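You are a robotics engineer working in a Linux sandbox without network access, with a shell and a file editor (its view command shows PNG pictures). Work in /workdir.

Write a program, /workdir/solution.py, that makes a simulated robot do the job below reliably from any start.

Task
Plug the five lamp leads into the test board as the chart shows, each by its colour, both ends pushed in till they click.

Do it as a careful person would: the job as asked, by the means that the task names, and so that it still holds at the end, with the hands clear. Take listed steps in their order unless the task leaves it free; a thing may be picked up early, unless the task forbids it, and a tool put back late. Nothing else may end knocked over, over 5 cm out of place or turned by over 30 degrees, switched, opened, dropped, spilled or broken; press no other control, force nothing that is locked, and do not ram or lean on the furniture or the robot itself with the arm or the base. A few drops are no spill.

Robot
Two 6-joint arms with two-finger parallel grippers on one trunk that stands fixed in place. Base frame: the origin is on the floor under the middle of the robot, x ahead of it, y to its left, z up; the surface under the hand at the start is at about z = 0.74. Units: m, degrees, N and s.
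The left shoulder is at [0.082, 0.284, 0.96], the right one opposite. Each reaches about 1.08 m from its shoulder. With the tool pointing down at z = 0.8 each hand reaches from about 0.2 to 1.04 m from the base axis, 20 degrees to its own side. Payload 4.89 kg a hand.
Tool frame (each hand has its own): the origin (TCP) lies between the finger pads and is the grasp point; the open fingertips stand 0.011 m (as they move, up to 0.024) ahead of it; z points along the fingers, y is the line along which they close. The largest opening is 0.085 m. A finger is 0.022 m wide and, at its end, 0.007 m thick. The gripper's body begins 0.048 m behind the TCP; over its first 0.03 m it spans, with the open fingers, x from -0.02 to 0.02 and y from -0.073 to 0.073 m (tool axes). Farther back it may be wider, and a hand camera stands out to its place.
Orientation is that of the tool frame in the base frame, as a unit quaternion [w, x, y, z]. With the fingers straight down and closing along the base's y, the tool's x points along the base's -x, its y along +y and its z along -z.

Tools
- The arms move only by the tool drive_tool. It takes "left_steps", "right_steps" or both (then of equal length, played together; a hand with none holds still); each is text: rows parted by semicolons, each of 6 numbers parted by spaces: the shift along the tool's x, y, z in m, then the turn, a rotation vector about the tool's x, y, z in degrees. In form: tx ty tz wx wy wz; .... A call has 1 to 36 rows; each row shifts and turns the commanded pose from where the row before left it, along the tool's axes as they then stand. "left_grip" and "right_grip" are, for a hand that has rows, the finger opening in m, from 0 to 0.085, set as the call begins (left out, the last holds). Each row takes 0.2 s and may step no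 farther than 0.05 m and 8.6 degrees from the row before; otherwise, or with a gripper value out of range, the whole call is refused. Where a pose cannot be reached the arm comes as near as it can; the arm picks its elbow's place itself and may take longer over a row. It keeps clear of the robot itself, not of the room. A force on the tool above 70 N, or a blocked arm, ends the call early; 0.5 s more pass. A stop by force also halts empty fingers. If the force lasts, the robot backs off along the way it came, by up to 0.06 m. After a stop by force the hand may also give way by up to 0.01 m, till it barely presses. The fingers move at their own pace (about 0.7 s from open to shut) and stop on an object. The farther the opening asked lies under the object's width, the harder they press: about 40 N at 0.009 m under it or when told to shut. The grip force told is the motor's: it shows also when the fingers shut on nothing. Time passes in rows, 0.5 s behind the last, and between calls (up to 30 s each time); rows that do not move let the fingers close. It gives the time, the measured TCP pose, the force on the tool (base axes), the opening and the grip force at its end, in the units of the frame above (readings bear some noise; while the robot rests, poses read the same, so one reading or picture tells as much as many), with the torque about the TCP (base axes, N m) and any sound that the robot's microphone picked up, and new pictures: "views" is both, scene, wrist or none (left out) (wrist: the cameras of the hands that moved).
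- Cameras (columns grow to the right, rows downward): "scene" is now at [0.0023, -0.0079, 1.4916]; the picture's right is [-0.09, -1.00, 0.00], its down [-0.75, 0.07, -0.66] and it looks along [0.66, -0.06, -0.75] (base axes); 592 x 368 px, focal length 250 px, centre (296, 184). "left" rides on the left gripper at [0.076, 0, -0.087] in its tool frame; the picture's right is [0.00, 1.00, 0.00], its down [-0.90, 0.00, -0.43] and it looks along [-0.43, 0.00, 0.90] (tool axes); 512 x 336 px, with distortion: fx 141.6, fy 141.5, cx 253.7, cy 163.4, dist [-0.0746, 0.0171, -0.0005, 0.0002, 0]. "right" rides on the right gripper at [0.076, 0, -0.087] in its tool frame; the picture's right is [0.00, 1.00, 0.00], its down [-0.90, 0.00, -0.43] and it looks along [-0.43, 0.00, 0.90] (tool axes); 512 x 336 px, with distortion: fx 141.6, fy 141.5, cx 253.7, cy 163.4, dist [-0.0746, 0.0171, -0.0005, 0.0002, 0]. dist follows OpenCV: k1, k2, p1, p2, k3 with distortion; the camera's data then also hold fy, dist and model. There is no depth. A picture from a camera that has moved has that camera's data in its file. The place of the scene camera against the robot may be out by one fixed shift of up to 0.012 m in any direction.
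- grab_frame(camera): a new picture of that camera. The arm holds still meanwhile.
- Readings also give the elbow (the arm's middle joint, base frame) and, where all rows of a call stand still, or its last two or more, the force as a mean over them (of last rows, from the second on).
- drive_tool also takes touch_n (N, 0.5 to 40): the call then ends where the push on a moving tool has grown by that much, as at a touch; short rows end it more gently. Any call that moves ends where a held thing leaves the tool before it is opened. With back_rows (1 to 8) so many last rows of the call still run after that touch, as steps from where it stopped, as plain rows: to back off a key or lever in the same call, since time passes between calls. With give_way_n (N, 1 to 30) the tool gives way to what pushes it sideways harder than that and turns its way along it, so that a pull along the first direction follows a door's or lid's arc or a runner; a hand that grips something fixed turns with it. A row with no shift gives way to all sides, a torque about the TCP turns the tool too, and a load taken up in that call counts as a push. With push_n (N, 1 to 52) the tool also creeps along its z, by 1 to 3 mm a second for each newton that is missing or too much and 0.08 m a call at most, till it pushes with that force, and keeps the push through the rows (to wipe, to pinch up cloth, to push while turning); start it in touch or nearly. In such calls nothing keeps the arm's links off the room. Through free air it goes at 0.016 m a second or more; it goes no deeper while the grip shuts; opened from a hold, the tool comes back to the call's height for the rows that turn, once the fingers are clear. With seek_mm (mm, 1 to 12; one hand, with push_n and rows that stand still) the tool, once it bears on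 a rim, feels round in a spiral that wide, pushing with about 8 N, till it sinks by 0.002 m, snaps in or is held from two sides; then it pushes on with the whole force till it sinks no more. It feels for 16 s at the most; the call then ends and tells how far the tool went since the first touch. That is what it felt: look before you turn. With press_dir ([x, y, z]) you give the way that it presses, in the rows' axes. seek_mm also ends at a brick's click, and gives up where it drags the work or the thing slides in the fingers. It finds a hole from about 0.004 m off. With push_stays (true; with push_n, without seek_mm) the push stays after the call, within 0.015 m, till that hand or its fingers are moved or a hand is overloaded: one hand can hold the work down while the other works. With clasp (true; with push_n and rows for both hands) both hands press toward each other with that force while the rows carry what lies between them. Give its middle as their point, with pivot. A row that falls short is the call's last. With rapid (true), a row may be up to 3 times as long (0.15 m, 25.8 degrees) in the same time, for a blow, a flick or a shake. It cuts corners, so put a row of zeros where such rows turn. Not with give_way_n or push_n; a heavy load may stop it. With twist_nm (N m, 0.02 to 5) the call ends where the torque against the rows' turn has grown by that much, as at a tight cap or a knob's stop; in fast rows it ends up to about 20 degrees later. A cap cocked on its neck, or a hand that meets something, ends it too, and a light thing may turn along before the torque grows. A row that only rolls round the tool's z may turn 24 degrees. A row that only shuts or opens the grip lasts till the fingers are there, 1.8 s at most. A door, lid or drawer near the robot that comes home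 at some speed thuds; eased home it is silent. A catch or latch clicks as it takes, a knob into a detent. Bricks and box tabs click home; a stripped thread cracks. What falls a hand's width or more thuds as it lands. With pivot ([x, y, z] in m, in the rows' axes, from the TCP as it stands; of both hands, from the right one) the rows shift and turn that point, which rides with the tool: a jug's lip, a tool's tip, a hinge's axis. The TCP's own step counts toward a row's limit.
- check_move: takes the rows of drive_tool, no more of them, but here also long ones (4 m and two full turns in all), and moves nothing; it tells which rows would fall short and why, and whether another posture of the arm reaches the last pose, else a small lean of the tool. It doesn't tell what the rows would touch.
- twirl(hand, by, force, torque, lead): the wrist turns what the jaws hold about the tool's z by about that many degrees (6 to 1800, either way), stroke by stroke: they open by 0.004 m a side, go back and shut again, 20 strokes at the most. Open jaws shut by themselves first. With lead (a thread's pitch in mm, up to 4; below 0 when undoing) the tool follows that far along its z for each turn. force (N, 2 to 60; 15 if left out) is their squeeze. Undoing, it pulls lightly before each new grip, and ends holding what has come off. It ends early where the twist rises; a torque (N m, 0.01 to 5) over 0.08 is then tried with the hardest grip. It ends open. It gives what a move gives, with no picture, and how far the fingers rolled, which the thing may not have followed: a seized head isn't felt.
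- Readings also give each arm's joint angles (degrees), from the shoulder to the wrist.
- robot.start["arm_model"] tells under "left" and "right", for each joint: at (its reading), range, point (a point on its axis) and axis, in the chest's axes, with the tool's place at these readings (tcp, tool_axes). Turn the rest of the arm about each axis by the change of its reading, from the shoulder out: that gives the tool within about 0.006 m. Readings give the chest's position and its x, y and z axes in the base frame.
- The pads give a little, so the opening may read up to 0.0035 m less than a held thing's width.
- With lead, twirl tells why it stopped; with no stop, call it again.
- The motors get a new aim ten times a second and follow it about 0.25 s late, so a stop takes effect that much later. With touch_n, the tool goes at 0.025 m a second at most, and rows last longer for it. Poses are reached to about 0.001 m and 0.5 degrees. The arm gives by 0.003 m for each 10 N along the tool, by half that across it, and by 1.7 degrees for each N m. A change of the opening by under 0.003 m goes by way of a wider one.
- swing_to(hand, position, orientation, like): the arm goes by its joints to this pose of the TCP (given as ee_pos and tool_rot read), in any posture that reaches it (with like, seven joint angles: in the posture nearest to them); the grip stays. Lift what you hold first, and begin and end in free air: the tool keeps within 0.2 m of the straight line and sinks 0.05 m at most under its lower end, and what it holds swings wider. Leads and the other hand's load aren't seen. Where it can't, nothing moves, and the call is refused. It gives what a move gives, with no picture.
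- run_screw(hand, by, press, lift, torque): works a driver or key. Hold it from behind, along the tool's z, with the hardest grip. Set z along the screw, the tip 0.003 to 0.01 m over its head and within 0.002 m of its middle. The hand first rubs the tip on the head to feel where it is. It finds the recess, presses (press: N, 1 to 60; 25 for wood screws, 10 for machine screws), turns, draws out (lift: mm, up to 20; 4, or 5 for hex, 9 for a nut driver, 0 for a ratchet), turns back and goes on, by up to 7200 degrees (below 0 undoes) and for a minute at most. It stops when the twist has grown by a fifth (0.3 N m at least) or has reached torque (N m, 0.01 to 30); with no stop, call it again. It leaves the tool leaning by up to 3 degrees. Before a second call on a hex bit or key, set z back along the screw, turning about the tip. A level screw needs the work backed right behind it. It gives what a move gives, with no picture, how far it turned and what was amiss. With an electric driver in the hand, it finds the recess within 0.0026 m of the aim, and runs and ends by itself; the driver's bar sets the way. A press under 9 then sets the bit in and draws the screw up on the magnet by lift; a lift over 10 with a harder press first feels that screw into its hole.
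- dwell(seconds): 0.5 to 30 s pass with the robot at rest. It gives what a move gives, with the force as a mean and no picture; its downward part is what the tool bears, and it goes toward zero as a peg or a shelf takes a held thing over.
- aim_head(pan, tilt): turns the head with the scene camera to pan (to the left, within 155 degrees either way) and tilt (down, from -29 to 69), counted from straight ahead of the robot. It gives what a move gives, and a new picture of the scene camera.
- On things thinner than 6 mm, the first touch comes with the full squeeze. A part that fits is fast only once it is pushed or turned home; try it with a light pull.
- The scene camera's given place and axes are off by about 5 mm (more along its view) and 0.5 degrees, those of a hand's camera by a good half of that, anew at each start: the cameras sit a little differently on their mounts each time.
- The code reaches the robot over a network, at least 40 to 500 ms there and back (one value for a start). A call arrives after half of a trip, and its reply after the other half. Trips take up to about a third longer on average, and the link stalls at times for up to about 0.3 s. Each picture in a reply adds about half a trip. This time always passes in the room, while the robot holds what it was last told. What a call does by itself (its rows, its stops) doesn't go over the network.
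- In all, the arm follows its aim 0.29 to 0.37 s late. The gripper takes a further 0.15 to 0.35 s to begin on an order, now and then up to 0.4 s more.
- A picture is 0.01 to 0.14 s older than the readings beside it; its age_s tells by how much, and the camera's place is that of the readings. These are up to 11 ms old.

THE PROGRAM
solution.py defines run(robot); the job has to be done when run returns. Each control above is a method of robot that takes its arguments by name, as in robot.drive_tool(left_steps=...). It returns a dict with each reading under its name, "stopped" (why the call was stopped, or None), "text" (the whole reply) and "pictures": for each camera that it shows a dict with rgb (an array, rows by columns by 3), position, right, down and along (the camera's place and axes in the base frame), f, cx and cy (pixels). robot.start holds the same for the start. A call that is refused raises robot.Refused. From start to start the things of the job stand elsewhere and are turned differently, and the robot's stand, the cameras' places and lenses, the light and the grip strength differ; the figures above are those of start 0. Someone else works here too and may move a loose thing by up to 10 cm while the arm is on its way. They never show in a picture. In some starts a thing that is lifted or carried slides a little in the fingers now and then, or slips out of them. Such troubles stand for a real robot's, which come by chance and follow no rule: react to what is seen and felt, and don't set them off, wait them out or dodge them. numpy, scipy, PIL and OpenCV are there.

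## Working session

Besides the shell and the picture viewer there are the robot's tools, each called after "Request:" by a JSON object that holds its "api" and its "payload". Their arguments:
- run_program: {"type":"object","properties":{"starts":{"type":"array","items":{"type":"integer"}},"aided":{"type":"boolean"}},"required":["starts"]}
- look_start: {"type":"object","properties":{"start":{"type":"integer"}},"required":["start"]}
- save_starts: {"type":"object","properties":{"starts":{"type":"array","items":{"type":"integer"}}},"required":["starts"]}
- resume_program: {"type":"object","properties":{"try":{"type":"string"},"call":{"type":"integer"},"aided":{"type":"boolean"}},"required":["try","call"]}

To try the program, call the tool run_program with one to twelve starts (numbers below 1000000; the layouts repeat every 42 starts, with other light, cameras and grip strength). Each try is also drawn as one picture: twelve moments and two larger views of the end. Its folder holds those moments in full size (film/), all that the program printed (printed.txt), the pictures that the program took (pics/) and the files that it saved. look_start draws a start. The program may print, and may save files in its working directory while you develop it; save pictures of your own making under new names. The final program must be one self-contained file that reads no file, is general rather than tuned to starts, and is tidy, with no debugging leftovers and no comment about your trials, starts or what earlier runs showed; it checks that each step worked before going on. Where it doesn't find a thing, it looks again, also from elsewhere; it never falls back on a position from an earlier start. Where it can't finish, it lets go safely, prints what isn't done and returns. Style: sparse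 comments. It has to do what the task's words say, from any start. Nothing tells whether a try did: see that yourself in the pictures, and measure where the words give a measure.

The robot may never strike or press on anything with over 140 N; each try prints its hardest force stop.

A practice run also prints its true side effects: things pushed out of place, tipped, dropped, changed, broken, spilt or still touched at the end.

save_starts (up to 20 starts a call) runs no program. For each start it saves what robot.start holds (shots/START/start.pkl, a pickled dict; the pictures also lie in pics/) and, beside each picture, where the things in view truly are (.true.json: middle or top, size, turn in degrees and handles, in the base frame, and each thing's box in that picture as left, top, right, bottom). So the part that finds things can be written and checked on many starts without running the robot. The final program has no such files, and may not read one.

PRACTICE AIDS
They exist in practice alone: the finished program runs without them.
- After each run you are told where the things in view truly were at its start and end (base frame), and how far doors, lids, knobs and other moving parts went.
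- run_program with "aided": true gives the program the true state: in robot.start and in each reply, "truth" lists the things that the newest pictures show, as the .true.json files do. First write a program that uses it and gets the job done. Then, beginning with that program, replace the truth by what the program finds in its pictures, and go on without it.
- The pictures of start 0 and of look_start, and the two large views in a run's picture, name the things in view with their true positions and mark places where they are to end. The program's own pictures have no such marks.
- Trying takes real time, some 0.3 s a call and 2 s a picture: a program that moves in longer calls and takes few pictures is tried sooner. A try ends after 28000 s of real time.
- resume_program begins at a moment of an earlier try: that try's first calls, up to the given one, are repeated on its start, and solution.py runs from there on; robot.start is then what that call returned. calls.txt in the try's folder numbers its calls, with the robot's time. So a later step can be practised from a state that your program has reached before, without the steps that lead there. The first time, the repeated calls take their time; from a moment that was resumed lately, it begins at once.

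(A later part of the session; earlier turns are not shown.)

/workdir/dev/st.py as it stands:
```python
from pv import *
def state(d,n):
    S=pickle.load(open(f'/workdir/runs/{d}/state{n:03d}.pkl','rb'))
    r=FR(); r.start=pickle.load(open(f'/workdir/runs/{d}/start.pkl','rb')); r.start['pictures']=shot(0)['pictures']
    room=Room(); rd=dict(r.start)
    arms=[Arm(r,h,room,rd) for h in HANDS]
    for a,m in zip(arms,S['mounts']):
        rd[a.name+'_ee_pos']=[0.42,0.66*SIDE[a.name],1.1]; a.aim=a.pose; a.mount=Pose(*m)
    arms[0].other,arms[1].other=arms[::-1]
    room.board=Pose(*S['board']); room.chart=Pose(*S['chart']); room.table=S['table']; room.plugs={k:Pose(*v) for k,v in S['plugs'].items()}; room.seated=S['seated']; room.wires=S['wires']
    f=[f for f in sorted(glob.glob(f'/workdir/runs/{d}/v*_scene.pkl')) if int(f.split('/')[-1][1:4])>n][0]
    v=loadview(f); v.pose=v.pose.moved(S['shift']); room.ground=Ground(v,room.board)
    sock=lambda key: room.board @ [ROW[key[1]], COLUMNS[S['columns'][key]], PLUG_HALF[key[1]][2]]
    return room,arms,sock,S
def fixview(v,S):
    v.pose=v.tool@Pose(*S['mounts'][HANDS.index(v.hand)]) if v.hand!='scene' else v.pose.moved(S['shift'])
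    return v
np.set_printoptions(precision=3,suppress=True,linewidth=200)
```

```bash
cd /workdir/dev; cat parts/p2_board.py parts/p3_plugs.py
```

```text
# ---------------------------------------------------------------- board and chart

TABLE_Z = 0.74
BOARD_HALF = np.array([0.10, 0.16])
BOARD_HEIGHT = 0.04
ROW = {"holder": 0.06, "flat": -0.044}
COLUMNS = np.array([0.12, 0.06, 0.0, -0.06, -0.12])
SOCKETS = np.array([[ROW[kind], v, 0.0] for kind in ("holder", "flat") for v in COLUMNS])


def plane(pose, us, vs):
    u, v = np.meshgrid(us, vs, indexing="ij")
    return pose @ np.stack([u, v, 0 * u], -1)


def bezel(kind, u, v):
    """Signed distance from the outline of a socket's dark surround."""
    if kind == "holder":
        return np.hypot(u, v) - 0.015
    return np.maximum(np.abs(u) - 0.01, np.abs(v) - 0.015)


def board_print(u, v):
    """How dark the board's top is expected to be, from 0 to 1."""
    dark = 0.0
    for column in COLUMNS:
        w = v - column
        for kind in ROW:
            dark = np.maximum(dark, bezel(kind, u - ROW[kind], w) < 0)
        dark = np.maximum(dark, 0.6 * ((np.abs(u + 0.080) < 0.013) & (np.abs(w) < 0.007)))
        dark = np.maximum(dark, 0.6 * ((np.abs(u - 0.031) < 0.008) & (np.abs(w) < 0.018)))
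    return np.maximum(dark, 0.3 * ((np.abs(u - 0.002) < 0.005) & (np.abs(v) < 0.095)))


def find_board(view):
    """Rough pose of the board's top, and how well it matches."""
    res = 0.004
    xs, ys = np.arange(0.25, 1.2, res), np.arange(-0.6, 0.6, res)
    grey = view.sample(view.rgb.mean(2), plane(Pose([0, 0, TABLE_Z + BOARD_HEIGHT], np.eye(3)), xs, ys))
    du, dv = np.meshgrid(np.arange(-28, 29) * res, np.arange(-42, 43) * res, indexing="ij")
    best = (-1.0, None)
    for yaw in np.arange(-40, 40.1, 1.5):
        c, s = np.cos(np.radians(yaw)), np.sin(np.radians(yaw))
        model = cv2.GaussianBlur(1 - board_print(c * du + s * dv, c * dv - s * du).astype(np.float32), (0, 0), 1.0)
        match = cv2.matchTemplate(grey, model, cv2.TM_CCOEFF_NORMED)
        i, j = np.unravel_index(np.argmax(match), match.shape)
        if match[i, j] > best[0]:
            best = (match[i, j], Pose([xs[i + 28], ys[j + 42], TABLE_Z + BOARD_HEIGHT], turn(UP, yaw)))
    return best[1], best[0]


def see_sockets(view, board, reach):
    """Pixels of the sockets that the view shows in full, by socket number."""
    res, half = 0.0005, 38
    n = half + int(reach / res)
    steps = np.arange(-n, n + 1) * res
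    u, v = np.meshgrid(steps[n - half:n + half + 1], steps[n - half:n + half + 1], indexing="ij")
    grey, found = view.rgb.mean(2), {}
    for k, centre in enumerate(SOCKETS):
        edge = bezel("holder" if k < 5 else "flat", u, v)
        at = Pose(board @ centre, board.R)
        points = plane(at, steps, steps)
        model = np.tanh(edge / 0.001).astype(np.float32)
        ring = ((edge > -0.004) & (edge < 0.0035)).astype(np.float32)
        match = np.nan_to_num(cv2.matchTemplate(view.sample(grey, points, cv2.INTER_CUBIC), model, cv2.TM_CCOEFF_NORMED, mask=ring),
                              nan=0, posinf=0, neginf=0)
        i, j = np.unravel_index(np.argmax(match), match.shape)
        if match[i, j] < 0.85 or min(i, j) == 0 or max(i, j) == len(match) - 1:
            continue
        if view.sample(view.free, points[i:i + 2 * half, j:j + 2 * half]).min() < 0.5:
            continue
        peak = [0.5 * (m[0] - m[2]) / (m[0] - 2 * m[1] + m[2]) for m in (match[i - 1:i + 2, j], match[i, j - 1:j + 2])]
        found[k] = view.project(at @ [(i + peak[0] + half - n) * res, (j + peak[1] + half - n) * res, 0])
    return found


def calibrate(views, mounts, board):
    """Fits the board's pose and the hand cameras' mounts to the sockets seen in views[hand]; tells the miss in pixels."""
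    x = np.r_[board.p, azimuth(board.R[:, 0]), np.zeros(12)]
    unpack = lambda x: (Pose(x[:3], turn(UP, x[3])), {"left": mounts["left"].nudged(x[4:10]), "right": mounts["right"].nudged(x[10:])})
    for reach in (0.022, 0.008, 0.003):
        seen, (board, fitted) = [], unpack(x)
        for hand in HANDS:
            for view in views[hand]:
                view.pose = view.tool @ fitted[hand]
                found = see_sockets(view, board, reach)
                if found:
                    seen.append((hand, view, SOCKETS[list(found)], np.array(list(found.values()))))

        def errors(x):
            board, fitted = unpack(x)
            misses = [(view.project(board @ points, view.tool @ fitted[hand]) - pixels).ravel() for hand, view, points, pixels in seen]
            return np.concatenate(misses + [x[4:] * np.tile([20, 20, 20, 10, 10, 10], 2)])

        fit = least_squares(errors, x, loss="soft_l1", f_scale=0.3, x_scale="jac")
        x = fit.x
    enough = all(sum(len(points) > 3 for name, _, points, _ in seen if name == hand) >= 3 for hand in HANDS)
    return *unpack(x), np.median(np.abs(fit.fun)) if enough else np.inf


CHART_SIZE = np.array([0.297, 0.42])
CHART_LEAN = 28.0
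CHART_COLUMNS = 0.0745 * np.array([2.0, 1.0, 0.0, -1.0, -2.0])
CHART_ROW = {"holder": 0.205, "flat": 0.091}


def chart_pose(x):
    """The sheet's frame: origin in the middle of its foot, x up the sheet, y to the left."""
    return Pose([x[0], x[1], TABLE_Z], turn(UP, x[2]) @ turn(Y, CHART_LEAN - 90))


def chart_print(u, v):
    dark = 0.3 * ((np.abs(u - 0.018) < 0.005) | (np.abs(u - 0.274) < 0.007)) * (np.abs(v) < 0.18)
    dark = np.maximum(dark, 0.15 * (np.abs(u - 0.15) < 0.035) * (np.abs(v) < 0.15))
    for column in CHART_COLUMNS:
        w = np.abs(v - column)
        dark = np.maximum(dark, np.hypot(u - CHART_ROW["holder"], w) < 0.0155)
        for row, height, width, ink in ((0.236, 0.009, 0.023, 0.55), (CHART_ROW["flat"], 0.004, 0.017, 0.8), (0.055, 0.015, 0.008, 0.6)):
            dark = np.maximum(dark, ink * ((np.abs(u - row) < height) & (w < width)))
    return dark


def find_chart(views, seeds):
    """The chart's place (x, y, turn) and how well it matches."""
    u, v = np.meshgrid(np.arange(0.002, 0.295, 0.002), np.arange(-0.2, 0.201, 0.002), indexing="ij")
    model = ndi.gaussian_filter(chart_print(u, v), 2.0)[3::6, 4::6].ravel()
    sheet = np.stack([u, v, 0 * u], -1)[3::6, 4::6].reshape(-1, 3) @ turn(Y, CHART_LEAN - 90).T
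    blurs = [0.003 * view.f[0] / norm(chart_pose(seeds.mean(0)).p - view.pose.p) for view in views]
    inks = [-cv2.GaussianBlur(view.rgb.min(2), (0, 0), blur) for view, blur in zip(views, blurs)]

    def score(xs):
        points = sheet @ turn(UP, -xs[:, 2]) + np.c_[xs[:, :2], np.full(len(xs), TABLE_Z)][:, None]
        total = 0
        for view, ink in zip(views, inks):
            a, w = view.sample(ink, points), view.sample(view.free, points) + 1e-6
            a, b = [k - (k * w).sum(1, keepdims=True) / w.sum(1, keepdims=True) for k in (a, model)]
            total += (a * b * w).sum(1) / np.sqrt((a * a * w).sum(1) * (b * b * w).sum(1) + 1e-9) * np.sqrt(w.mean(1))
        return total / len(views)

    return climb(score, seeds, np.array([0.008, 0.008, 3.0]), 10, tries=160)


def read_chart(view, chart):
    """For each colour, the column of its round socket and of its flat port; None if the picture leaves doubt."""
    clues, columns = Clues(view), {}
    for kind, half in (("holder", 0.008), ("flat", 0.0025)):
        fit = np.zeros((5, 5))
        for j, column in enumerate(CHART_COLUMNS):
            points = plane(chart, CHART_ROW[kind] + np.arange(-0.012, 0.0121, 0.001), column + np.arange(-0.009, 0.0091, 0.003))
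            for i, colour in enumerate(COLOURS):
                rows = view.sample(clues.paint[colour] * view.free, points).mean(1)
                fit[i, j] = ndi.uniform_filter1d(rows, int(2 * half / 0.001), mode="constant").max()
        fit[COLOURS.index("black")] *= 1 - np.delete(fit, COLOURS.index("black"), 0).max(0)
        chosen = linear_sum_assignment(-fit)
        if fit[chosen].min() < 0.3:
            return None
        columns.update({(colour, kind): j for colour, j in zip(COLOURS, chosen[1])})
    return columns


class Ground:
    """Where the table is bare, from a picture with the arms out of the way."""

    STEP = 0.005

    def __init__(self, view, board):
        self.origin = board @ Pose([-0.4, -0.8, -BOARD_HEIGHT], np.eye(3))
        us, vs = np.arange(0, 0.8, self.STEP), np.arange(0, 1.6, self.STEP)
        points = plane(self.origin, us, vs)
        rgb, (u, v, _) = view.sample(view.rgb, points) + 1, board.local(points).transpose(2, 0, 1)
        grey = rgb.mean(2)
        tint = cv2.GaussianBlur(rgb / grey[..., None], (0, 0), 0.8)
        sample = (np.abs(u + BOARD_HALF[0] + 0.05) < 0.025) & (np.abs(v) < BOARD_HALF[1])
        like = (norm(tint - np.median(tint[sample], 0)) < 0.09) & (np.abs(np.log(grey / np.median(grey[sample]))) < 0.5)
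        labels = ndi.label(ndi.binary_opening(ndi.binary_closing(like, iterations=3), iterations=3))[0]
        table = ndi.binary_fill_holes((labels == np.bincount(labels[sample]).argmax()) | (np.abs(u) < 0.15) & (np.abs(v) < 0.2))
        bare = like & (np.abs(np.log(grey / ndi.median_filter(grey, 13))) < 0.15)
        self.inside = ndi.distance_transform_edt(table) * self.STEP
        self.map = ndi.gaussian_filter(1.0 - bare, 0.018 / self.STEP) + 3 * np.clip(1 - self.inside / 0.06, 0, 1)

    def read(self, image, points, beyond):
        return ndi.map_coordinates(image, np.moveaxis(self.origin.local(points)[..., :2], -1, 0) / self.STEP, order=1, cval=beyond)

    def on_table(self, points):
        return self.read(self.inside, points, 0.0) > 0.012

    def clutter(self, points):
        """0 on open table, about 0.2 among cables, over 1 near the table's edge."""
        return self.read(self.map, points, 4.0)


# ---------------------------------------------------------------- plugs
# A plug's frame: origin in the middle of its body, z toward its nose, y across its wider side.

PLUG_HALF = {"holder": np.array([0.0095, 0.0095, 0.012]), "flat": np.array([0.0075, 0.011, 0.012])}
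NOSE = {"holder": 0.012, "flat": 0.010}
BOOT = 0.021
HUE = {"red": 2.0, "yellow": 47.0, "green": 158.0, "blue": 220.0}
PAINT, WHITE, METAL, RUBBER, WIRE = range(5)
CUE_WEIGHTS = np.array([0.245, 0.122, 0.082, 0.163, 0.49, 0.245])
CUE_NEEDED = {"holder": np.array([0.7, 0, 0, 0.4, 0, 0]), "flat": np.array([0.4, 0, 0, 0.5, 0, 0])}
CUE_CHANCE = np.array([0.1, 0.1, 0.1, 0.5, 0.0, 0.9])


class Shape:
    """Sample points on the faces and edges of a plug."""

    def __init__(self, kind, nose):
        self.half, self.faces, self.edges = PLUG_HALF[kind] * [0.95, 0.95, 0.99], [], []
        ring = lambda radius, n: radius * heading(np.arange(n) * 360 / n)
        oblong = lambda x, y: np.array([[x, y, 0], [-x, y, 0], [-x, -y, 0], [x, -y, 0]])
        if kind == "holder":
            self.add(ring(0.0101, 10), -0.012, 0.012, PAINT, 4, ends=(True, True))
            if nose:
                self.add(ring(0.0068, 8), 0.012, 0.023, METAL, 2, rims=(False, True), strength=0.6)
        else:
            body = oblong(*PLUG_HALF[kind][:2])
            self.add(body, -0.012, -0.0095, WHITE, 1, ends=(True, False))
            self.add(body, -0.0095, -0.0055, PAINT, 1, rims=(False, False))
            self.add(body, -0.0055, 0.012, WHITE, 3, ends=(False, True))
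            if nose:
                self.add(oblong(0.003, 0.0073), 0.012, 0.022, METAL, 2, rims=(False, True), strength=0.7)
        self.add(ring(0.003, 6), -BOOT, -0.012, RUBBER, 2, taper=1.5, rims=(False, False))
        self.add(ring(0.0012, 4), -0.034, -BOOT - 0.002, WIRE, 3, rims=(False, False), strength=0.0)
        self.faces = [np.array(column) for column in zip(*self.faces)]
        self.edges = [np.array(column) for column in zip(*self.edges)]

    def add(self, outline, z0, z1, stuff, count, taper=1.0, ends=(False, False), rims=(True, True), strength=1.0):
        at = lambda q, t: q * (1 + (taper - 1) * t) + UP * (z0 + t * (z1 - z0))
        following = np.roll(outline, -1, 0)
        normals = unit(np.cross(following - outline, UP))
        for k, (a, b, normal) in enumerate(zip(outline, following, normals)):
            width = norm(b - a)
            across = (np.arange(int(width / 0.007) + 1) + 0.5) / (int(width / 0.007) + 1)
            for t in (np.arange(count) + 0.5) / count:
                self.faces += [(at(a + s * (b - a), t), normal, width * (z1 - z0) / count / len(across), stuff) for s in across]
                if strength:
                    self.edges.append((at(a, t), UP, normal, normals[k - 1], len(outline) == 4, strength * (z1 - z0) / count, stuff))
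            for t, s in itertools.product((0, 1), across):
                q, cap = a + s * (b - a), UP * (2 * t - 1)
                if rims[t]:
                    real = ends[t] or stuff == METAL
                    crease = stuff == WHITE or stuff == METAL and len(outline) == 4 or stuff == PAINT and t == 1
                    self.edges.append((at(q, t), unit(b - a), normal, cap if real else normal, crease, strength * width / len(across), stuff))
                if ends[t]:
                    self.faces.append((at(0.8 * q, t), cap, 0.25 * width * norm(q) / len(across), stuff))

    def hidden(self, points, eye):
        """For each place of the eye, which of the points lie behind the plug's body."""
        out, ends = np.zeros((len(eye), len(points)), bool), np.abs(points[:, 2]) > 0.0121
        first, last = 0.0, 1.0
        for half, q, e in zip(self.half, points[ends].T, eye.T):
            way = 1 / (e[:, None] - q + 1e-9)
            a, b = (-half - q) * way, (half - q) * way
            first, last = np.maximum(first, np.minimum(a, b)), np.minimum(last, np.maximum(a, b))
        out[:, ends] = first < last
        return out


SHAPES = {(kind, nose): Shape(kind, nose) for kind in PLUG_HALF for nose in (False, True)}


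class Clues:
    """What each pixel of a view suggests: a lead's colour, black, white, an edge."""

    def __init__(self, view):
        self.view, rgb = view, view.rgb + 1
        grey = rgb.mean(2)
        plain = (np.ptp(rgb, axis=2) < 0.2 * grey) & (grey > np.percentile(grey[view.free > 0], 40))
        rgb = rgb / np.median(rgb[plain] / grey[plain, None], 0).astype(np.float32)
        hue, saturation, value = cv2.split(cv2.cvtColor(rgb, cv2.COLOR_RGB2HSV))
        ground = np.where(view.free > 0, grey, np.median(grey[plain]))[::4, ::4]
        ground = cv2.resize(cv2.blur(ndi.percentile_filter(ground, 60, 15), (5, 5)), grey.shape[::-1]) + 5
        strong = np.clip((saturation - 0.12) / 0.35, 0, 1) * np.clip((value * saturation - 6) / 12, 0, 1)
        self.paint = {colour: strong * np.exp(-(wrap(hue - h) / (13 if colour == "yellow" else 20)) ** 2) for colour, h in HUE.items()}
        self.tone = rgb / ground[..., None]
        self.dark = self.paint["black"] = np.clip((0.75 - value / ground) / 0.3, 0, 1) * (1 - strong)
        self.white = np.clip((grey / ground - 0.9) / 0.3, -1, 1) * (1 - strong) - strong
        self.layers = {colour: np.dstack([paint, self.white, self.dark, view.free]).astype(np.float32) for colour, paint in self.paint.items()}
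        soft = cv2.GaussianBlur(np.sqrt(rgb), (0, 0), 0.6)
        gx, gy = (cv2.Scharr(soft, cv2.CV_32F, *d, scale=1 / 32) for d in ((1, 0), (0, 1)))
        xx, yy, xy = (gx * gx).mean(2), (gy * gy).mean(2), (gx * gy).mean(2)
        power = xx + yy + 1e-6
        scale = np.sqrt(power * (cv2.dilate(power, np.ones((3, 3))) + 0.0004 * ground))
        self.edge = np.dstack([(xx - yy) / scale, 2 * xy / scale, view.free]).astype(np.float32)

    def cues(self, key, p, R, nose=True):
        """For each pose, how well the picture agrees with each feature of the plug, and how much of that is in view."""
        shape, view, layers = SHAPES[key[1], nose], self.view, self.layers[key[0]]
        eye = ((view.pose.p - p)[:, None] @ R)[:, 0]
        turned = R.transpose(0, 2, 1)
        pixels = lambda points: view.project(points @ turned + p[:, None]).astype(np.float32)
        read = lambda image, uv: cv2.remap(image, uv, None, cv2.INTER_LINEAR, borderValue=0).transpose(2, 0, 1)
        found = []

        def note(values, weights, full):
            total = weights.sum(1)
            found.append(((values * weights).sum(1) / (total + 1e-12), np.minimum(total / (full + 1e-12), 1)))

        points, normals, areas, stuff = shape.faces
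        paint, white, dark, free = read(layers, pixels(points))
        shown = np.clip(unit(eye) @ normals.T - 0.15, 0, 1) * areas * ~shape.hidden(points, eye)
        w = shown * (free > 0.9)
        note(paint, w * (stuff == PAINT), 0.6 * (shown * (stuff == PAINT)).sum(1))
        note(dark, w * (stuff == RUBBER), 1.5e-5)
        note(paint, w * (stuff == WIRE), 8e-6)
        if key[1] == "flat":
            note((1 + white) / 2, w * (stuff == WHITE), 0.6 * (shown * (stuff == WHITE)).sum(1))
        else:
            note(1 - np.maximum(paint, white), w * (stuff == METAL), 4e-5)

        points, tangents, one, other, crease, lengths, stuff = shape.edges
        uv = pixels(points)
        along = pixels(points + 0.001 * tangents) - uv
        tx, ty = unit(along).transpose(2, 0, 1)
        a, b, free = read(self.edge, uv)
        one, other = (eye @ n.T > (n * points).sum(1) for n in (one, other))
        shown = norm(along) * lengths * ~shape.hidden(points, eye) * ((one ^ other) | (one & other & crease))
        w = shown * (free > 0.9)
        note(a * (ty * ty - tx * tx) - b * 2 * tx * ty, w, 0.6 * shown.sum(1))
        outward = np.stack([-ty, tx], -1)
        outward *= np.sign(((uv - pixels(points * UP * 0.9)) * outward).sum(-1))[..., None]
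        around = read(layers, uv + 2.5 * outward.astype(np.float32))
        note(1 - around[0], w * (one ^ other) * (stuff != METAL), 0.3 * shown.sum(1))
        return np.array(found).transpose(1, 2, 0)

    def score(self, key, p, R):
        values, seen = self.cues(key, p, R)
        lacking = np.maximum(CUE_NEEDED[key[1]] - values, 0)
        return (seen * (CUE_WEIGHTS * (values - CUE_CHANCE) - 0.5 * lacking)).sum(1)

    def likeness(self, key, p, R, nose=True):
        """A score for a plug in the hand or in its socket, where shade and the light board spoil some cues."""
        values, seen = self.cues(key, p, R, nose)
        return (seen * (values - CUE_CHANCE)) @ (CUE_WEIGHTS * [1, 1, 1, 0, 1, 0])


def plug_poses(x):
    """Rows of place, azimuth, dip and roll as places and axes."""
    return x[:, :3], Rotation.from_euler("ZYZ", np.c_[x[:, 3], x[:, 4] + 90, x[:, 5] + 180], degrees=True).as_matrix()


def plug_row(pose):
    way, dip, roll = Rotation.from_matrix(pose.R).as_euler("ZYZ", degrees=True)
    return np.r_[pose.p, way, dip - 90, roll - 180]


def plug_corners(kind):
    nose = (0.005, 0.005) if kind == "holder" else (0.003, 0.007)
    body = 0.0095 * heading(np.arange(0, 360, 45))[:, :2] if kind == "holder" else grid((-0.0075, 0.0075), (-0.011, 0.011))
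    return np.r_[[(*q, z) for q in body for z in (-0.012, 0.012)], grid((-nose[0], nose[0]), (-nose[1], nose[1]), [0.012 + NOSE[kind]])]


def plug_seeds(clues, key, room, centre, reach, lifts=(0.0,), anywhere=True):
    """Rows for plug_poses at the spots within reach of the centre that have the lead's colour or the plug's white."""
    view, rows = clues.view, []
    blur = 0.004 * view.f[0] / max(norm(centre - view.pose.p), 0.12)
    cues = [(clues.paint[key[0]], 0.0075 * (key[1] == "flat"))] + [(clues.white, 0.0)] * (key[1] == "flat")
    for (cue, ahead), lift in itertools.product(cues, lifts):
        strength = cv2.GaussianBlur(cue * view.free, (0, 0), blur) - cv2.GaussianBlur(cue * view.free, (0, 0), 4 * blur)
        v, u = np.nonzero((strength > 0.06) & (view.free > 0))
        if not len(u):
            continue
        pixels = np.c_[u, v][np.argsort(-strength[v, u])]
        spots, high = (view.hits(pixels, z + lift + 0.013) for z in (room.table, room.table + BOARD_HEIGHT))
        on_board = (np.abs(room.board.local(high)[:, :2]) < BOARD_HALF).all(1)
        spots[on_board] = high[on_board]
        printed = (key[0] == "black" or cue is clues.white) * on_board * (board_print(*room.board.local(high).T[:2]) > 0)
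        likely = ~printed if anywhere else room.ground.on_table(spots) & (box_distance(room.board.local(spots)[:, :2], BOARD_HALF) > 0.006)
        spots = spots[(norm(level(spots - centre)) < reach) & likely & (room.distance(spots[None] + 0.02 * UP, plugs=False)[0] > -0.01)]
        spots = spots[np.sort(np.unique(np.round(spots[:, :2] / 0.007), axis=0, return_index=True)[1])[:120]]
        for way, (dip, roll) in itertools.product(range(0, 360, 24), ((0, 0), (30, 0) if key[1] == "holder" else (0, 90))):
            p = spots + ahead * heading(way) - UP * (0.0055 if dip == roll == 0 else 0.0)
            rows.append(np.c_[p, np.tile([way, dip, roll], (len(p), 1))])
    return np.concatenate([np.zeros((0, 6))] + rows)


def fit_plug(clues, key, room, seeds, spread=1.0, rounds=14):
    """The plug's pose that suits all the views best, and the score of each view."""
    if not len(seeds):
        return None, np.zeros(len(clues))
    corners = plug_corners(key[1])

    def score(x):
        p, R = plug_poses(x)
        seen = np.mean([c.score(key, p, R) for c in clues], 0)
        points = corners @ R.transpose(0, 2, 1) + p[:, None]
        air = np.minimum(points[..., 2] - room.table, box_distance(room.board.local(points) + UP * BOARD_HEIGHT, (*BOARD_HALF, BOARD_HEIGHT))).min(1)
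        askew = np.tanh(np.abs(x[:, 4]) / 8) + np.tanh(np.abs((x[:, 5] + 45) % 90 - 45) / 8) * (key[1] == "flat")
        return seen - 30 * np.maximum(-air - 0.0005, 0) - 0.06 * np.tanh(np.maximum(air - 0.0005, 0) / 0.006) - 0.025 * askew - 3 * np.maximum(air, 0) * (len(clues) == 1)

    x, _ = climb(score, seeds, spread * np.array([0.004, 0.004, 0.003, 12, 10, 12 * (key[1] == "flat")]), rounds)
    p, R = plug_poses(x[None])
    return Pose(p[0], R[0]), np.array([c.score(key, p, R)[0] for c in clues])


def stray_cables(clues, key, pose, room):
    """Points of other leads' cables that lie on the table round a plug."""
    steps = np.arange(-0.04, 0.0401, 0.002)
    points = plane(Pose([*pose.p[:2], room.table + 0.003], np.eye(3)), steps, steps)
    found = np.zeros(points.shape[:2], bool)
    for colour in set(COLOURS) - {key[0]}:
        found |= np.min([c.view.sample(c.paint[colour] * c.view.free, points) for c in clues], 0) > (0.8 if colour == "black" else 0.5)
    own = box_distance(pose.local(points) * [0.3, 1, 1], (*PLUG_HALF[key[1]][:2], 0.024)) < 0.001
    return points[found & ~own]


def follow_cable(clues, colour, plug, length):
    """A cable's course from the boot of a plug as the view shows it, millimetre by millimetre, and how plainly it shows (0 to 1)."""
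    view, step, bends = clues.view, 0.006, np.array([-26, -14, -6, 0, 6, 14, 26])
    paint, seen = clues.paint[colour], cv2.erode(view.free, np.ones((7, 7)), borderValue=0)
    neck, boot = view.hits(view.project(plug @ [[0, 0, -0.012], [0, 0, -BOOT]]), plug.p[2] - 0.004)
    courses, ways, scores = boot[None, None], azimuth(boot - neck)[None], np.zeros(1)
    for i in range(round(length / step)):
        parent, bend = np.repeat(np.arange(len(ways)), len(bends)), np.tile(bends, len(ways))
        ways = ways[parent] + bend
        ends, across = courses[parent, -1] + step * heading(ways), 0.007 * heading(ways + 90)
        middle, end, left, right = view.sample(paint, np.array([(ends + courses[parent, -1]) / 2, ends, ends + across, ends - across]))
        line = (middle + end) / 2 - 0.8 * np.maximum(left, right) * (i * step < CABLE)
        scores = scores[parent] + np.where(view.sample(seen, ends[None])[0] > 0.5, line, 0.45) - 0.0007 * bend ** 2
        order = np.argsort(-scores)
        cells = np.round(np.c_[ends[:, :2] / 0.001, ways / 6])[order]
        keep = order[np.sort(np.unique(cells, axis=0, return_index=True)[1])[:300]]
        courses, ways, scores = np.concatenate([courses[parent[keep]], ends[keep, None]], 1), ways[keep], scores[keep]
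    return np.concatenate([np.linspace(a, b, 6, endpoint=False) for a, b in zip(courses[0], courses[0, 1:])]), scores[0] * step / length


def plug_candidates(clues, key, room, seeds):
    """The best pose at each of the most promising places, with scores that also tell whether a cable of its colour leaves it."""
    first = np.concatenate([np.zeros(0)] + [clues[0].score(key, *plug_poses(seeds[i:i + 1000])) for i in range(0, len(seeds), 1000)])
    seeds, found = seeds[np.argsort(-first)[:(first > 0.05).sum()]], []
    while len(seeds) and len(found) < 8:
        here = norm(seeds[:, :3] - seeds[0, :3]) < 0.022
        pose, scores = fit_plug(clues, key, room, seeds[here][:100], rounds=9)
        found.append((pose, scores + 0.35 * (follow_cable(clues[0], key[0], pose, 0.06)[1] - 0.6)))
        seeds = seeds[~here]
        if found[-1][1].mean() > 0.62:
            break
    return found


def lead_on_top(clues, colour, course, room):
    """The colour of a loose lead that lies on the flat plug of this one, or hides its course, if any."""
    view, plug = clues.view, room.plugs[colour, "flat"]
    read = lambda image, points: view.sample(image, points[None])[0]
    top = plug.p + 0.0075 * UP + grid(np.arange(-0.008, 0.0081, 0.002), np.arange(-0.009, 0.011, 0.002)) @ [unit(np.cross(UP, plug.R[:, 2])), plug.R[:, 2]]
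    around = (course[::4, None] + grid(*[np.arange(-0.018, 0.0181, 0.002)] * 2, [0])).reshape(-1, 3)
    around = around[read(view.free, around) > 0.9]
    tones, samples = {None: np.ones(3)}, read(clues.tone, around)
    for other in COLOURS:
        paint = read(clues.paint[other], around)
        if (paint > 0.6).sum() > 10:
            tones[other] = np.median(samples[paint > 0.9 * np.percentile(paint[paint > 0.6], 70)], 0)
    seen = np.array(list(tones))[norm(read(clues.tone, course)[:, None] - list(tones.values())).argmin(1)]
    seen[read(view.free, course) < 0.9] = colour
    counts = {}
    for other in COLOURS:
        if other != colour and not {(other, "flat"), (other, "holder")} <= room.seated:
            there = ((seen == other) & (read(clues.paint[other], course) > 0.3))[slice(4, 235) if other == "black" else slice(None)].sum()
            if (other, "flat") in room.plugs:
                there += ((norm(level(course - room.plugs[other, "flat"].p)) < 0.025) & (read(clues.white, course) > 0.3)).sum()
            counts[other] = there + (read(clues.paint[other] * view.free, top) > 0.5).sum() / 2
    TRACE("on top", colour, counts, (seen == colour).mean(), read(view.free, course).mean())
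    return max((other for other in counts if counts[other] >= 2), key=counts.get, default=None)
```

```bash
cd /workdir/dev; cat x3.py; ls ../runs | tail -30; cat t32.py
```

```text
def _w(self):
    self.find_board(); self.survey(); self.find_leads()
    self.columns={k:0 for k in KEYS}; out=[]
    for c in ('blue','red','black','green','yellow'):
        try:
            self.locate((c,'flat')); self.robot.tag='along_'+c
            before={k:(v.p,v.R) for k,v in self.room.plugs.items()}
            top=self.look_along(c); out.append('%s<%s'%(c,top)) if top else 0
            r=self.room
            pickle.dump(dict(n=self.robot._n,c=c,board=(r.board.p,r.board.R),table=r.table,plugs=before,shift=self.scene_shift,mounts=[(a.mount.p,a.mount.R) for a in self.arms]),open('state%03d.pkl'%self.robot._n,'wb'))
        except Setback as e: print(c,e)
    print(out); raise _Cap()
Job.work=_w
015_start12
015_start14
015_start19
015_start2
015_start29
015_start39
015_start40
015_start41
015_start5
015_start6
015_start9
016_start14
017_start14
017_start2
017_start29
017_start39
017_start41
017_start6
018_start1
018_start12
018_start16
018_start18
018_start22
018_start29
018_start3
018_start4
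018_start5
018_start6
018_start8
018_start9
from st import *
import lib
LOG=[]
lib.TRACE=lambda *a: LOG.append(a)
ims=[]; show=sys.argv[1].split(',') if len(sys.argv)>1 else []
for d in sorted(glob.glob('/workdir/runs/018_*'),key=lambda d:int(d.split('start')[1])):
    s=d.split('start')[1]; o=[]
    for f in sorted(glob.glob(d+'/state*.pkl')):
        S=pickle.load(open(f,'rb')); c=S['c']
        room=Room(); room.board=Pose(*S['board']); room.table=S['table']; room.plugs={k:Pose(*v) for k,v in S['plugs'].items()}
        v=fixview(loadview(glob.glob(d+'/v%03d_*.pkl'%S['n'])[0]),S); P=room.plugs[c,'flat']
        cl=Clues(v); co=follow_cable(cl,c,P,0.288)[0]; top=lead_on_top(cl,c,co,room); a=LOG[-1]
        t=v.truth.get(c+' holder plug'); e=norm(level(co[-12]-t['centre']))*1e3 if t else -1
        o.append('%s e%.0f v%.2f %s'%(c[:3],e,a[4],','.join('%s%.1f'%(k[:3],x) for k,x in a[2].items() if x)))
        if s+c[:3] in show:
            mid=co[144]; ax=unit(level(co[-1]-co[0]))
            pts=plane(Pose([*mid[:2],S['table']+0.004],frame(UP,ax)),np.arange(0.19,-0.19,-0.0006),np.arange(0.045,-0.045,-0.0006))
            im=np.clip(v.sample(v.rgb,pts,cv2.INTER_CUBIC),0,255).astype(np.uint8).copy()
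            for q in co[::12]:
                l=(q-mid)@frame(UP,ax); im[min(633,max(0,int((0.19-l[0])/0.0006))),min(149,max(0,int((0.045-l[1])/0.0006)))]=(255,0,255)
            cv2.putText(im,s+c[:3]+'<'+(top or '')[:3],(4,16),0,0.55,(255,0,255),2); ims.append(im)
    print(s,' | '.join(o))
if ims: save(ims,len(ims))
```

```bash
cd /workdir/dev; ls -lt *.py | head -12; for f in t35.py t33.py t31.py t30.py; do echo "== $f"; cat $f; done; cat st.py
```

```text
-rw-r--r-- 1 agent agent 1512 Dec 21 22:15 t35.py
-rw-r--r-- 1 agent agent 1352 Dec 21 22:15 t34.py
-rw-r--r-- 1 agent agent 1496 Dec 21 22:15 t32.py
-rw-r--r-- 1 agent agent  844 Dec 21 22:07 t33.py
-rw-r--r-- 1 agent agent  843 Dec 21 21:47 t31.py
-rw-r--r-- 1 agent agent  716 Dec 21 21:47 x3.py
-rw-r--r-- 1 agent agent 1017 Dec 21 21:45 t30.py
-rw-r--r-- 1 agent agent 1642 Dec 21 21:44 t29.py
-rw-r--r-- 1 agent agent 1159 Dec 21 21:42 t28.py
-rw-r--r-- 1 agent agent  673 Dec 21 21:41 t27.py
-rw-r--r-- 1 agent agent  489 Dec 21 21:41 t26.py
-rw-r--r-- 1 agent agent  983 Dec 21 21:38 t25.py
== t35.py
from st import *
ims=[]
for d,key in (('015_start29',('black','flat')),('018_start18',('black','flat')),('018_start8',('black','flat')),('015_start19',('black','holder'))):
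    d='/workdir/runs/'+d
    S=pickle.load(open(sorted(glob.glob(d+'/state*.pkl'))[0],'rb'))
    room=Room(); room.board=Pose(*S['board']); room.table=S['table']
    sc=sorted(glob.glob(d+'/v*_scene.pkl')); v=loadview(sc[1]); T={k:t for f in sorted(glob.glob(d+'/v0[0-3]*.pkl'))[:16] for k,t in loadview(f).truth.items()}; v.pose=v.pose.moved(S['shift']); room.ground=Ground(v,room.board)
    V=[fixview(v,S) for v in runviews(d.split('/')[-1],'survey')]
    for v,(a,b) in list(zip(V,SURVEY_SPOTS))[:2]:
        cl=Clues(v); P,s=max([(None,[0])]+plug_candidates([cl],key,room,plug_seeds(cl,key,room,room.board@[a,b,-0.03],0.24,anywhere=False)),key=lambda f:f[1][0])
        im=np.clip(v.rgb,0,255).astype(np.uint8).copy()
        pts=plane(room.board.moved(-0.04*UP),np.arange(-0.3,0.4,0.01),np.arange(0,0.6,0.01)).reshape(-1,3)
        for q in v.project(pts[room.ground.on_table(pts)&(room.ground.read(room.ground.inside,pts,0)<0.018)]): cv2.circle(im,tuple(np.clip(q,-99,999).astype(int)),1,(0,255,255),-1)
        if P is not None: cv2.circle(im,tuple(v.project(P.p).astype(int)),12,(255,0,255),1)
        cv2.circle(im,tuple(v.project(np.array(T[key[0]+NAME[key[1]]]['centre'])).astype(int)),14,(0,255,0),1)
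        cv2.putText(im,d[-7:]+' %s %s %.2f'%(*key,s[0]),(4,16),0,0.5,(255,0,255),2); ims.append(im[:300,30:480])
save(ims,4)
== t33.py
from st import *
d='018_start18'; S=pickle.load(open(sorted(glob.glob(f'/workdir/runs/{d}/state*.pkl'))[0],'rb'))
room=Room(); room.board=Pose(*S['board']); room.table=S['table']
key=('black','flat')
for n in (24,46,48):
    v=fixview(loadview(glob.glob(f'/workdir/runs/{d}/v{n:03d}_*.pkl')[0]),S); cl=Clues(v)
    c=np.array([0.542,0.315,0.7475]); row=np.r_[c-0.005*heading(185),185,0,0]
    P,s=fit_plug([cl],key,room,row[None]+np.random.default_rng(0).normal(size=(300,6))*[.002,.002,0,5,0,0])
    print(n,s,P.p,cl.cues(key,P.p[None],P.R[None]).round(2)[:,0])
    sd=plug_seeds(cl,key,room,room.board@[-0.09,0.3,-0.03],0.24)
    k=norm(level(sd[:,:3]-P.p)); print(len(sd),np.sort(k)[:3])
    sc=cl.score(key,*plug_poses(sd)); o=np.argsort(-sc); print([(int(i),round(sc[o[i]],2)) for i in np.flatnonzero(k[o]<0.012)[:4]],sc[o[:16]].round(2))
== t31.py
from st import *
def TRACE(*a): print(*a)
import lib; lib.TRACE=TRACE
ims=[]
for s,c in ((2,'black'),(6,'black'),(12,'black'),(5,'black'),(41,'black'),(40,'black'),(6,'blue'),(2,'green')):
    d=f'015_start{s}'; S=pickle.load(open(sorted(glob.glob(f'/workdir/runs/{d}/state*.pkl'))[0],'rb'))
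    room=Room(); room.board=Pose(*S['board']); room.table=S['table']; room.plugs={k:Pose(*v) for k,v in S['plugs'].items()}
    V=[fixview(v,S) for v in runviews(d,'survey')]; P=room.plugs[c,'flat']; v=min(V,key=lambda v:norm(v.pose.p-P.p))
    t=time.time(); cl=Clues(v); co=follow_cable(cl,c,P,room); print(s,lead_on_top(cl,c,co,room),time.time()-t)
    im=cv2.resize(np.clip(v.rgb,0,255).astype(np.uint8),None,fx=1,fy=1)
    for q in v.project(co[::6]): cv2.circle(im,tuple(np.round(q).astype(int)),1,(255,0,255),-1)
    ims.append(im)
save(ims,3)
== t30.py
from st import *
ims=[]
for s,a,b in ((1,'green','black'),(2,'green','black'),(6,'green','black'),(6,'red','blue'),(12,'green','black'),(29,'green','black'),(29,'red','blue'),(40,'yellow','black'),(9,'yellow','black'),(19,'green','black'),(39,'green','black'),(5,'green','black'),(41,'yellow','black'),(1,'red','blue')):
    d=f'015_start{s}'; S=pickle.load(open(sorted(glob.glob(f'/workdir/runs/{d}/state*.pkl'))[0],'rb'))
    P=S['plugs']; f,h=P[b,'flat'][0],P[b,'holder'][0]
    V=[fixview(v,S) for v in runviews(d,'survey')]
    mid=(f+h)/2; ax=unit(level(h-f))
    pts=plane(Pose([*mid[:2],S['table']+0.003],frame(UP,ax)),np.arange(0.18,-0.18,-0.0006),np.arange(0.04,-0.04,-0.0006))
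    W=np.array([v.sample(v.free,pts)/norm(pts-v.pose.p)**2 for v in V]); I=np.array([v.sample(v.rgb,pts,cv2.INTER_CUBIC) for v in V])
    k=W.argmax(0); im=np.take_along_axis(I,k[None,...,None],0)[0]; im=np.clip(im,0,255).astype(np.uint8).copy()
    cv2.putText(im,str(s),(4,16),0,0.6,(255,0,255),2); ims.append(im)
save(ims,14)
from pv import *
def state(d,n):
    S=pickle.load(open(f'/workdir/runs/{d}/state{n:03d}.pkl','rb'))
    r=FR(); r.start=pickle.load(open(f'/workdir/runs/{d}/start.pkl','rb')); r.start['pictures']=shot(0)['pictures']
    room=Room(); rd=dict(r.start)
    arms=[Arm(r,h,room,rd) for h in HANDS]
    for a,m in zip(arms,S['mounts']):
        rd[a.name+'_ee_pos']=[0.42,0.66*SIDE[a.name],1.1]; a.aim=a.pose; a.mount=Pose(*m)
    arms[0].other,arms[1].other=arms[::-1]
    room.board=Pose(*S['board']); room.chart=Pose(*S['chart']); room.table=S['table']; room.plugs={k:Pose(*v) for k,v in S['plugs'].items()}; room.seated=S['seated']; room.wires=S['wires']
    f=[f for f in sorted(glob.glob(f'/workdir/runs/{d}/v*_scene.pkl')) if int(f.split('/')[-1][1:4])>n][0]
    v=loadview(f); v.pose=v.pose.moved(S['shift']); room.ground=Ground(v,room.board)
    sock=lambda key: room.board @ [ROW[key[1]], COLUMNS[S['columns'][key]], PLUG_HALF[key[1]][2]]
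    return room,arms,sock,S
def fixview(v,S):
    v.pose=v.tool@Pose(*S['mounts'][HANDS.index(v.hand)]) if v.hand!='scene' else v.pose.moved(S['shift'])
    return v
np.set_printoptions(precision=3,suppress=True,linewidth=200)
```

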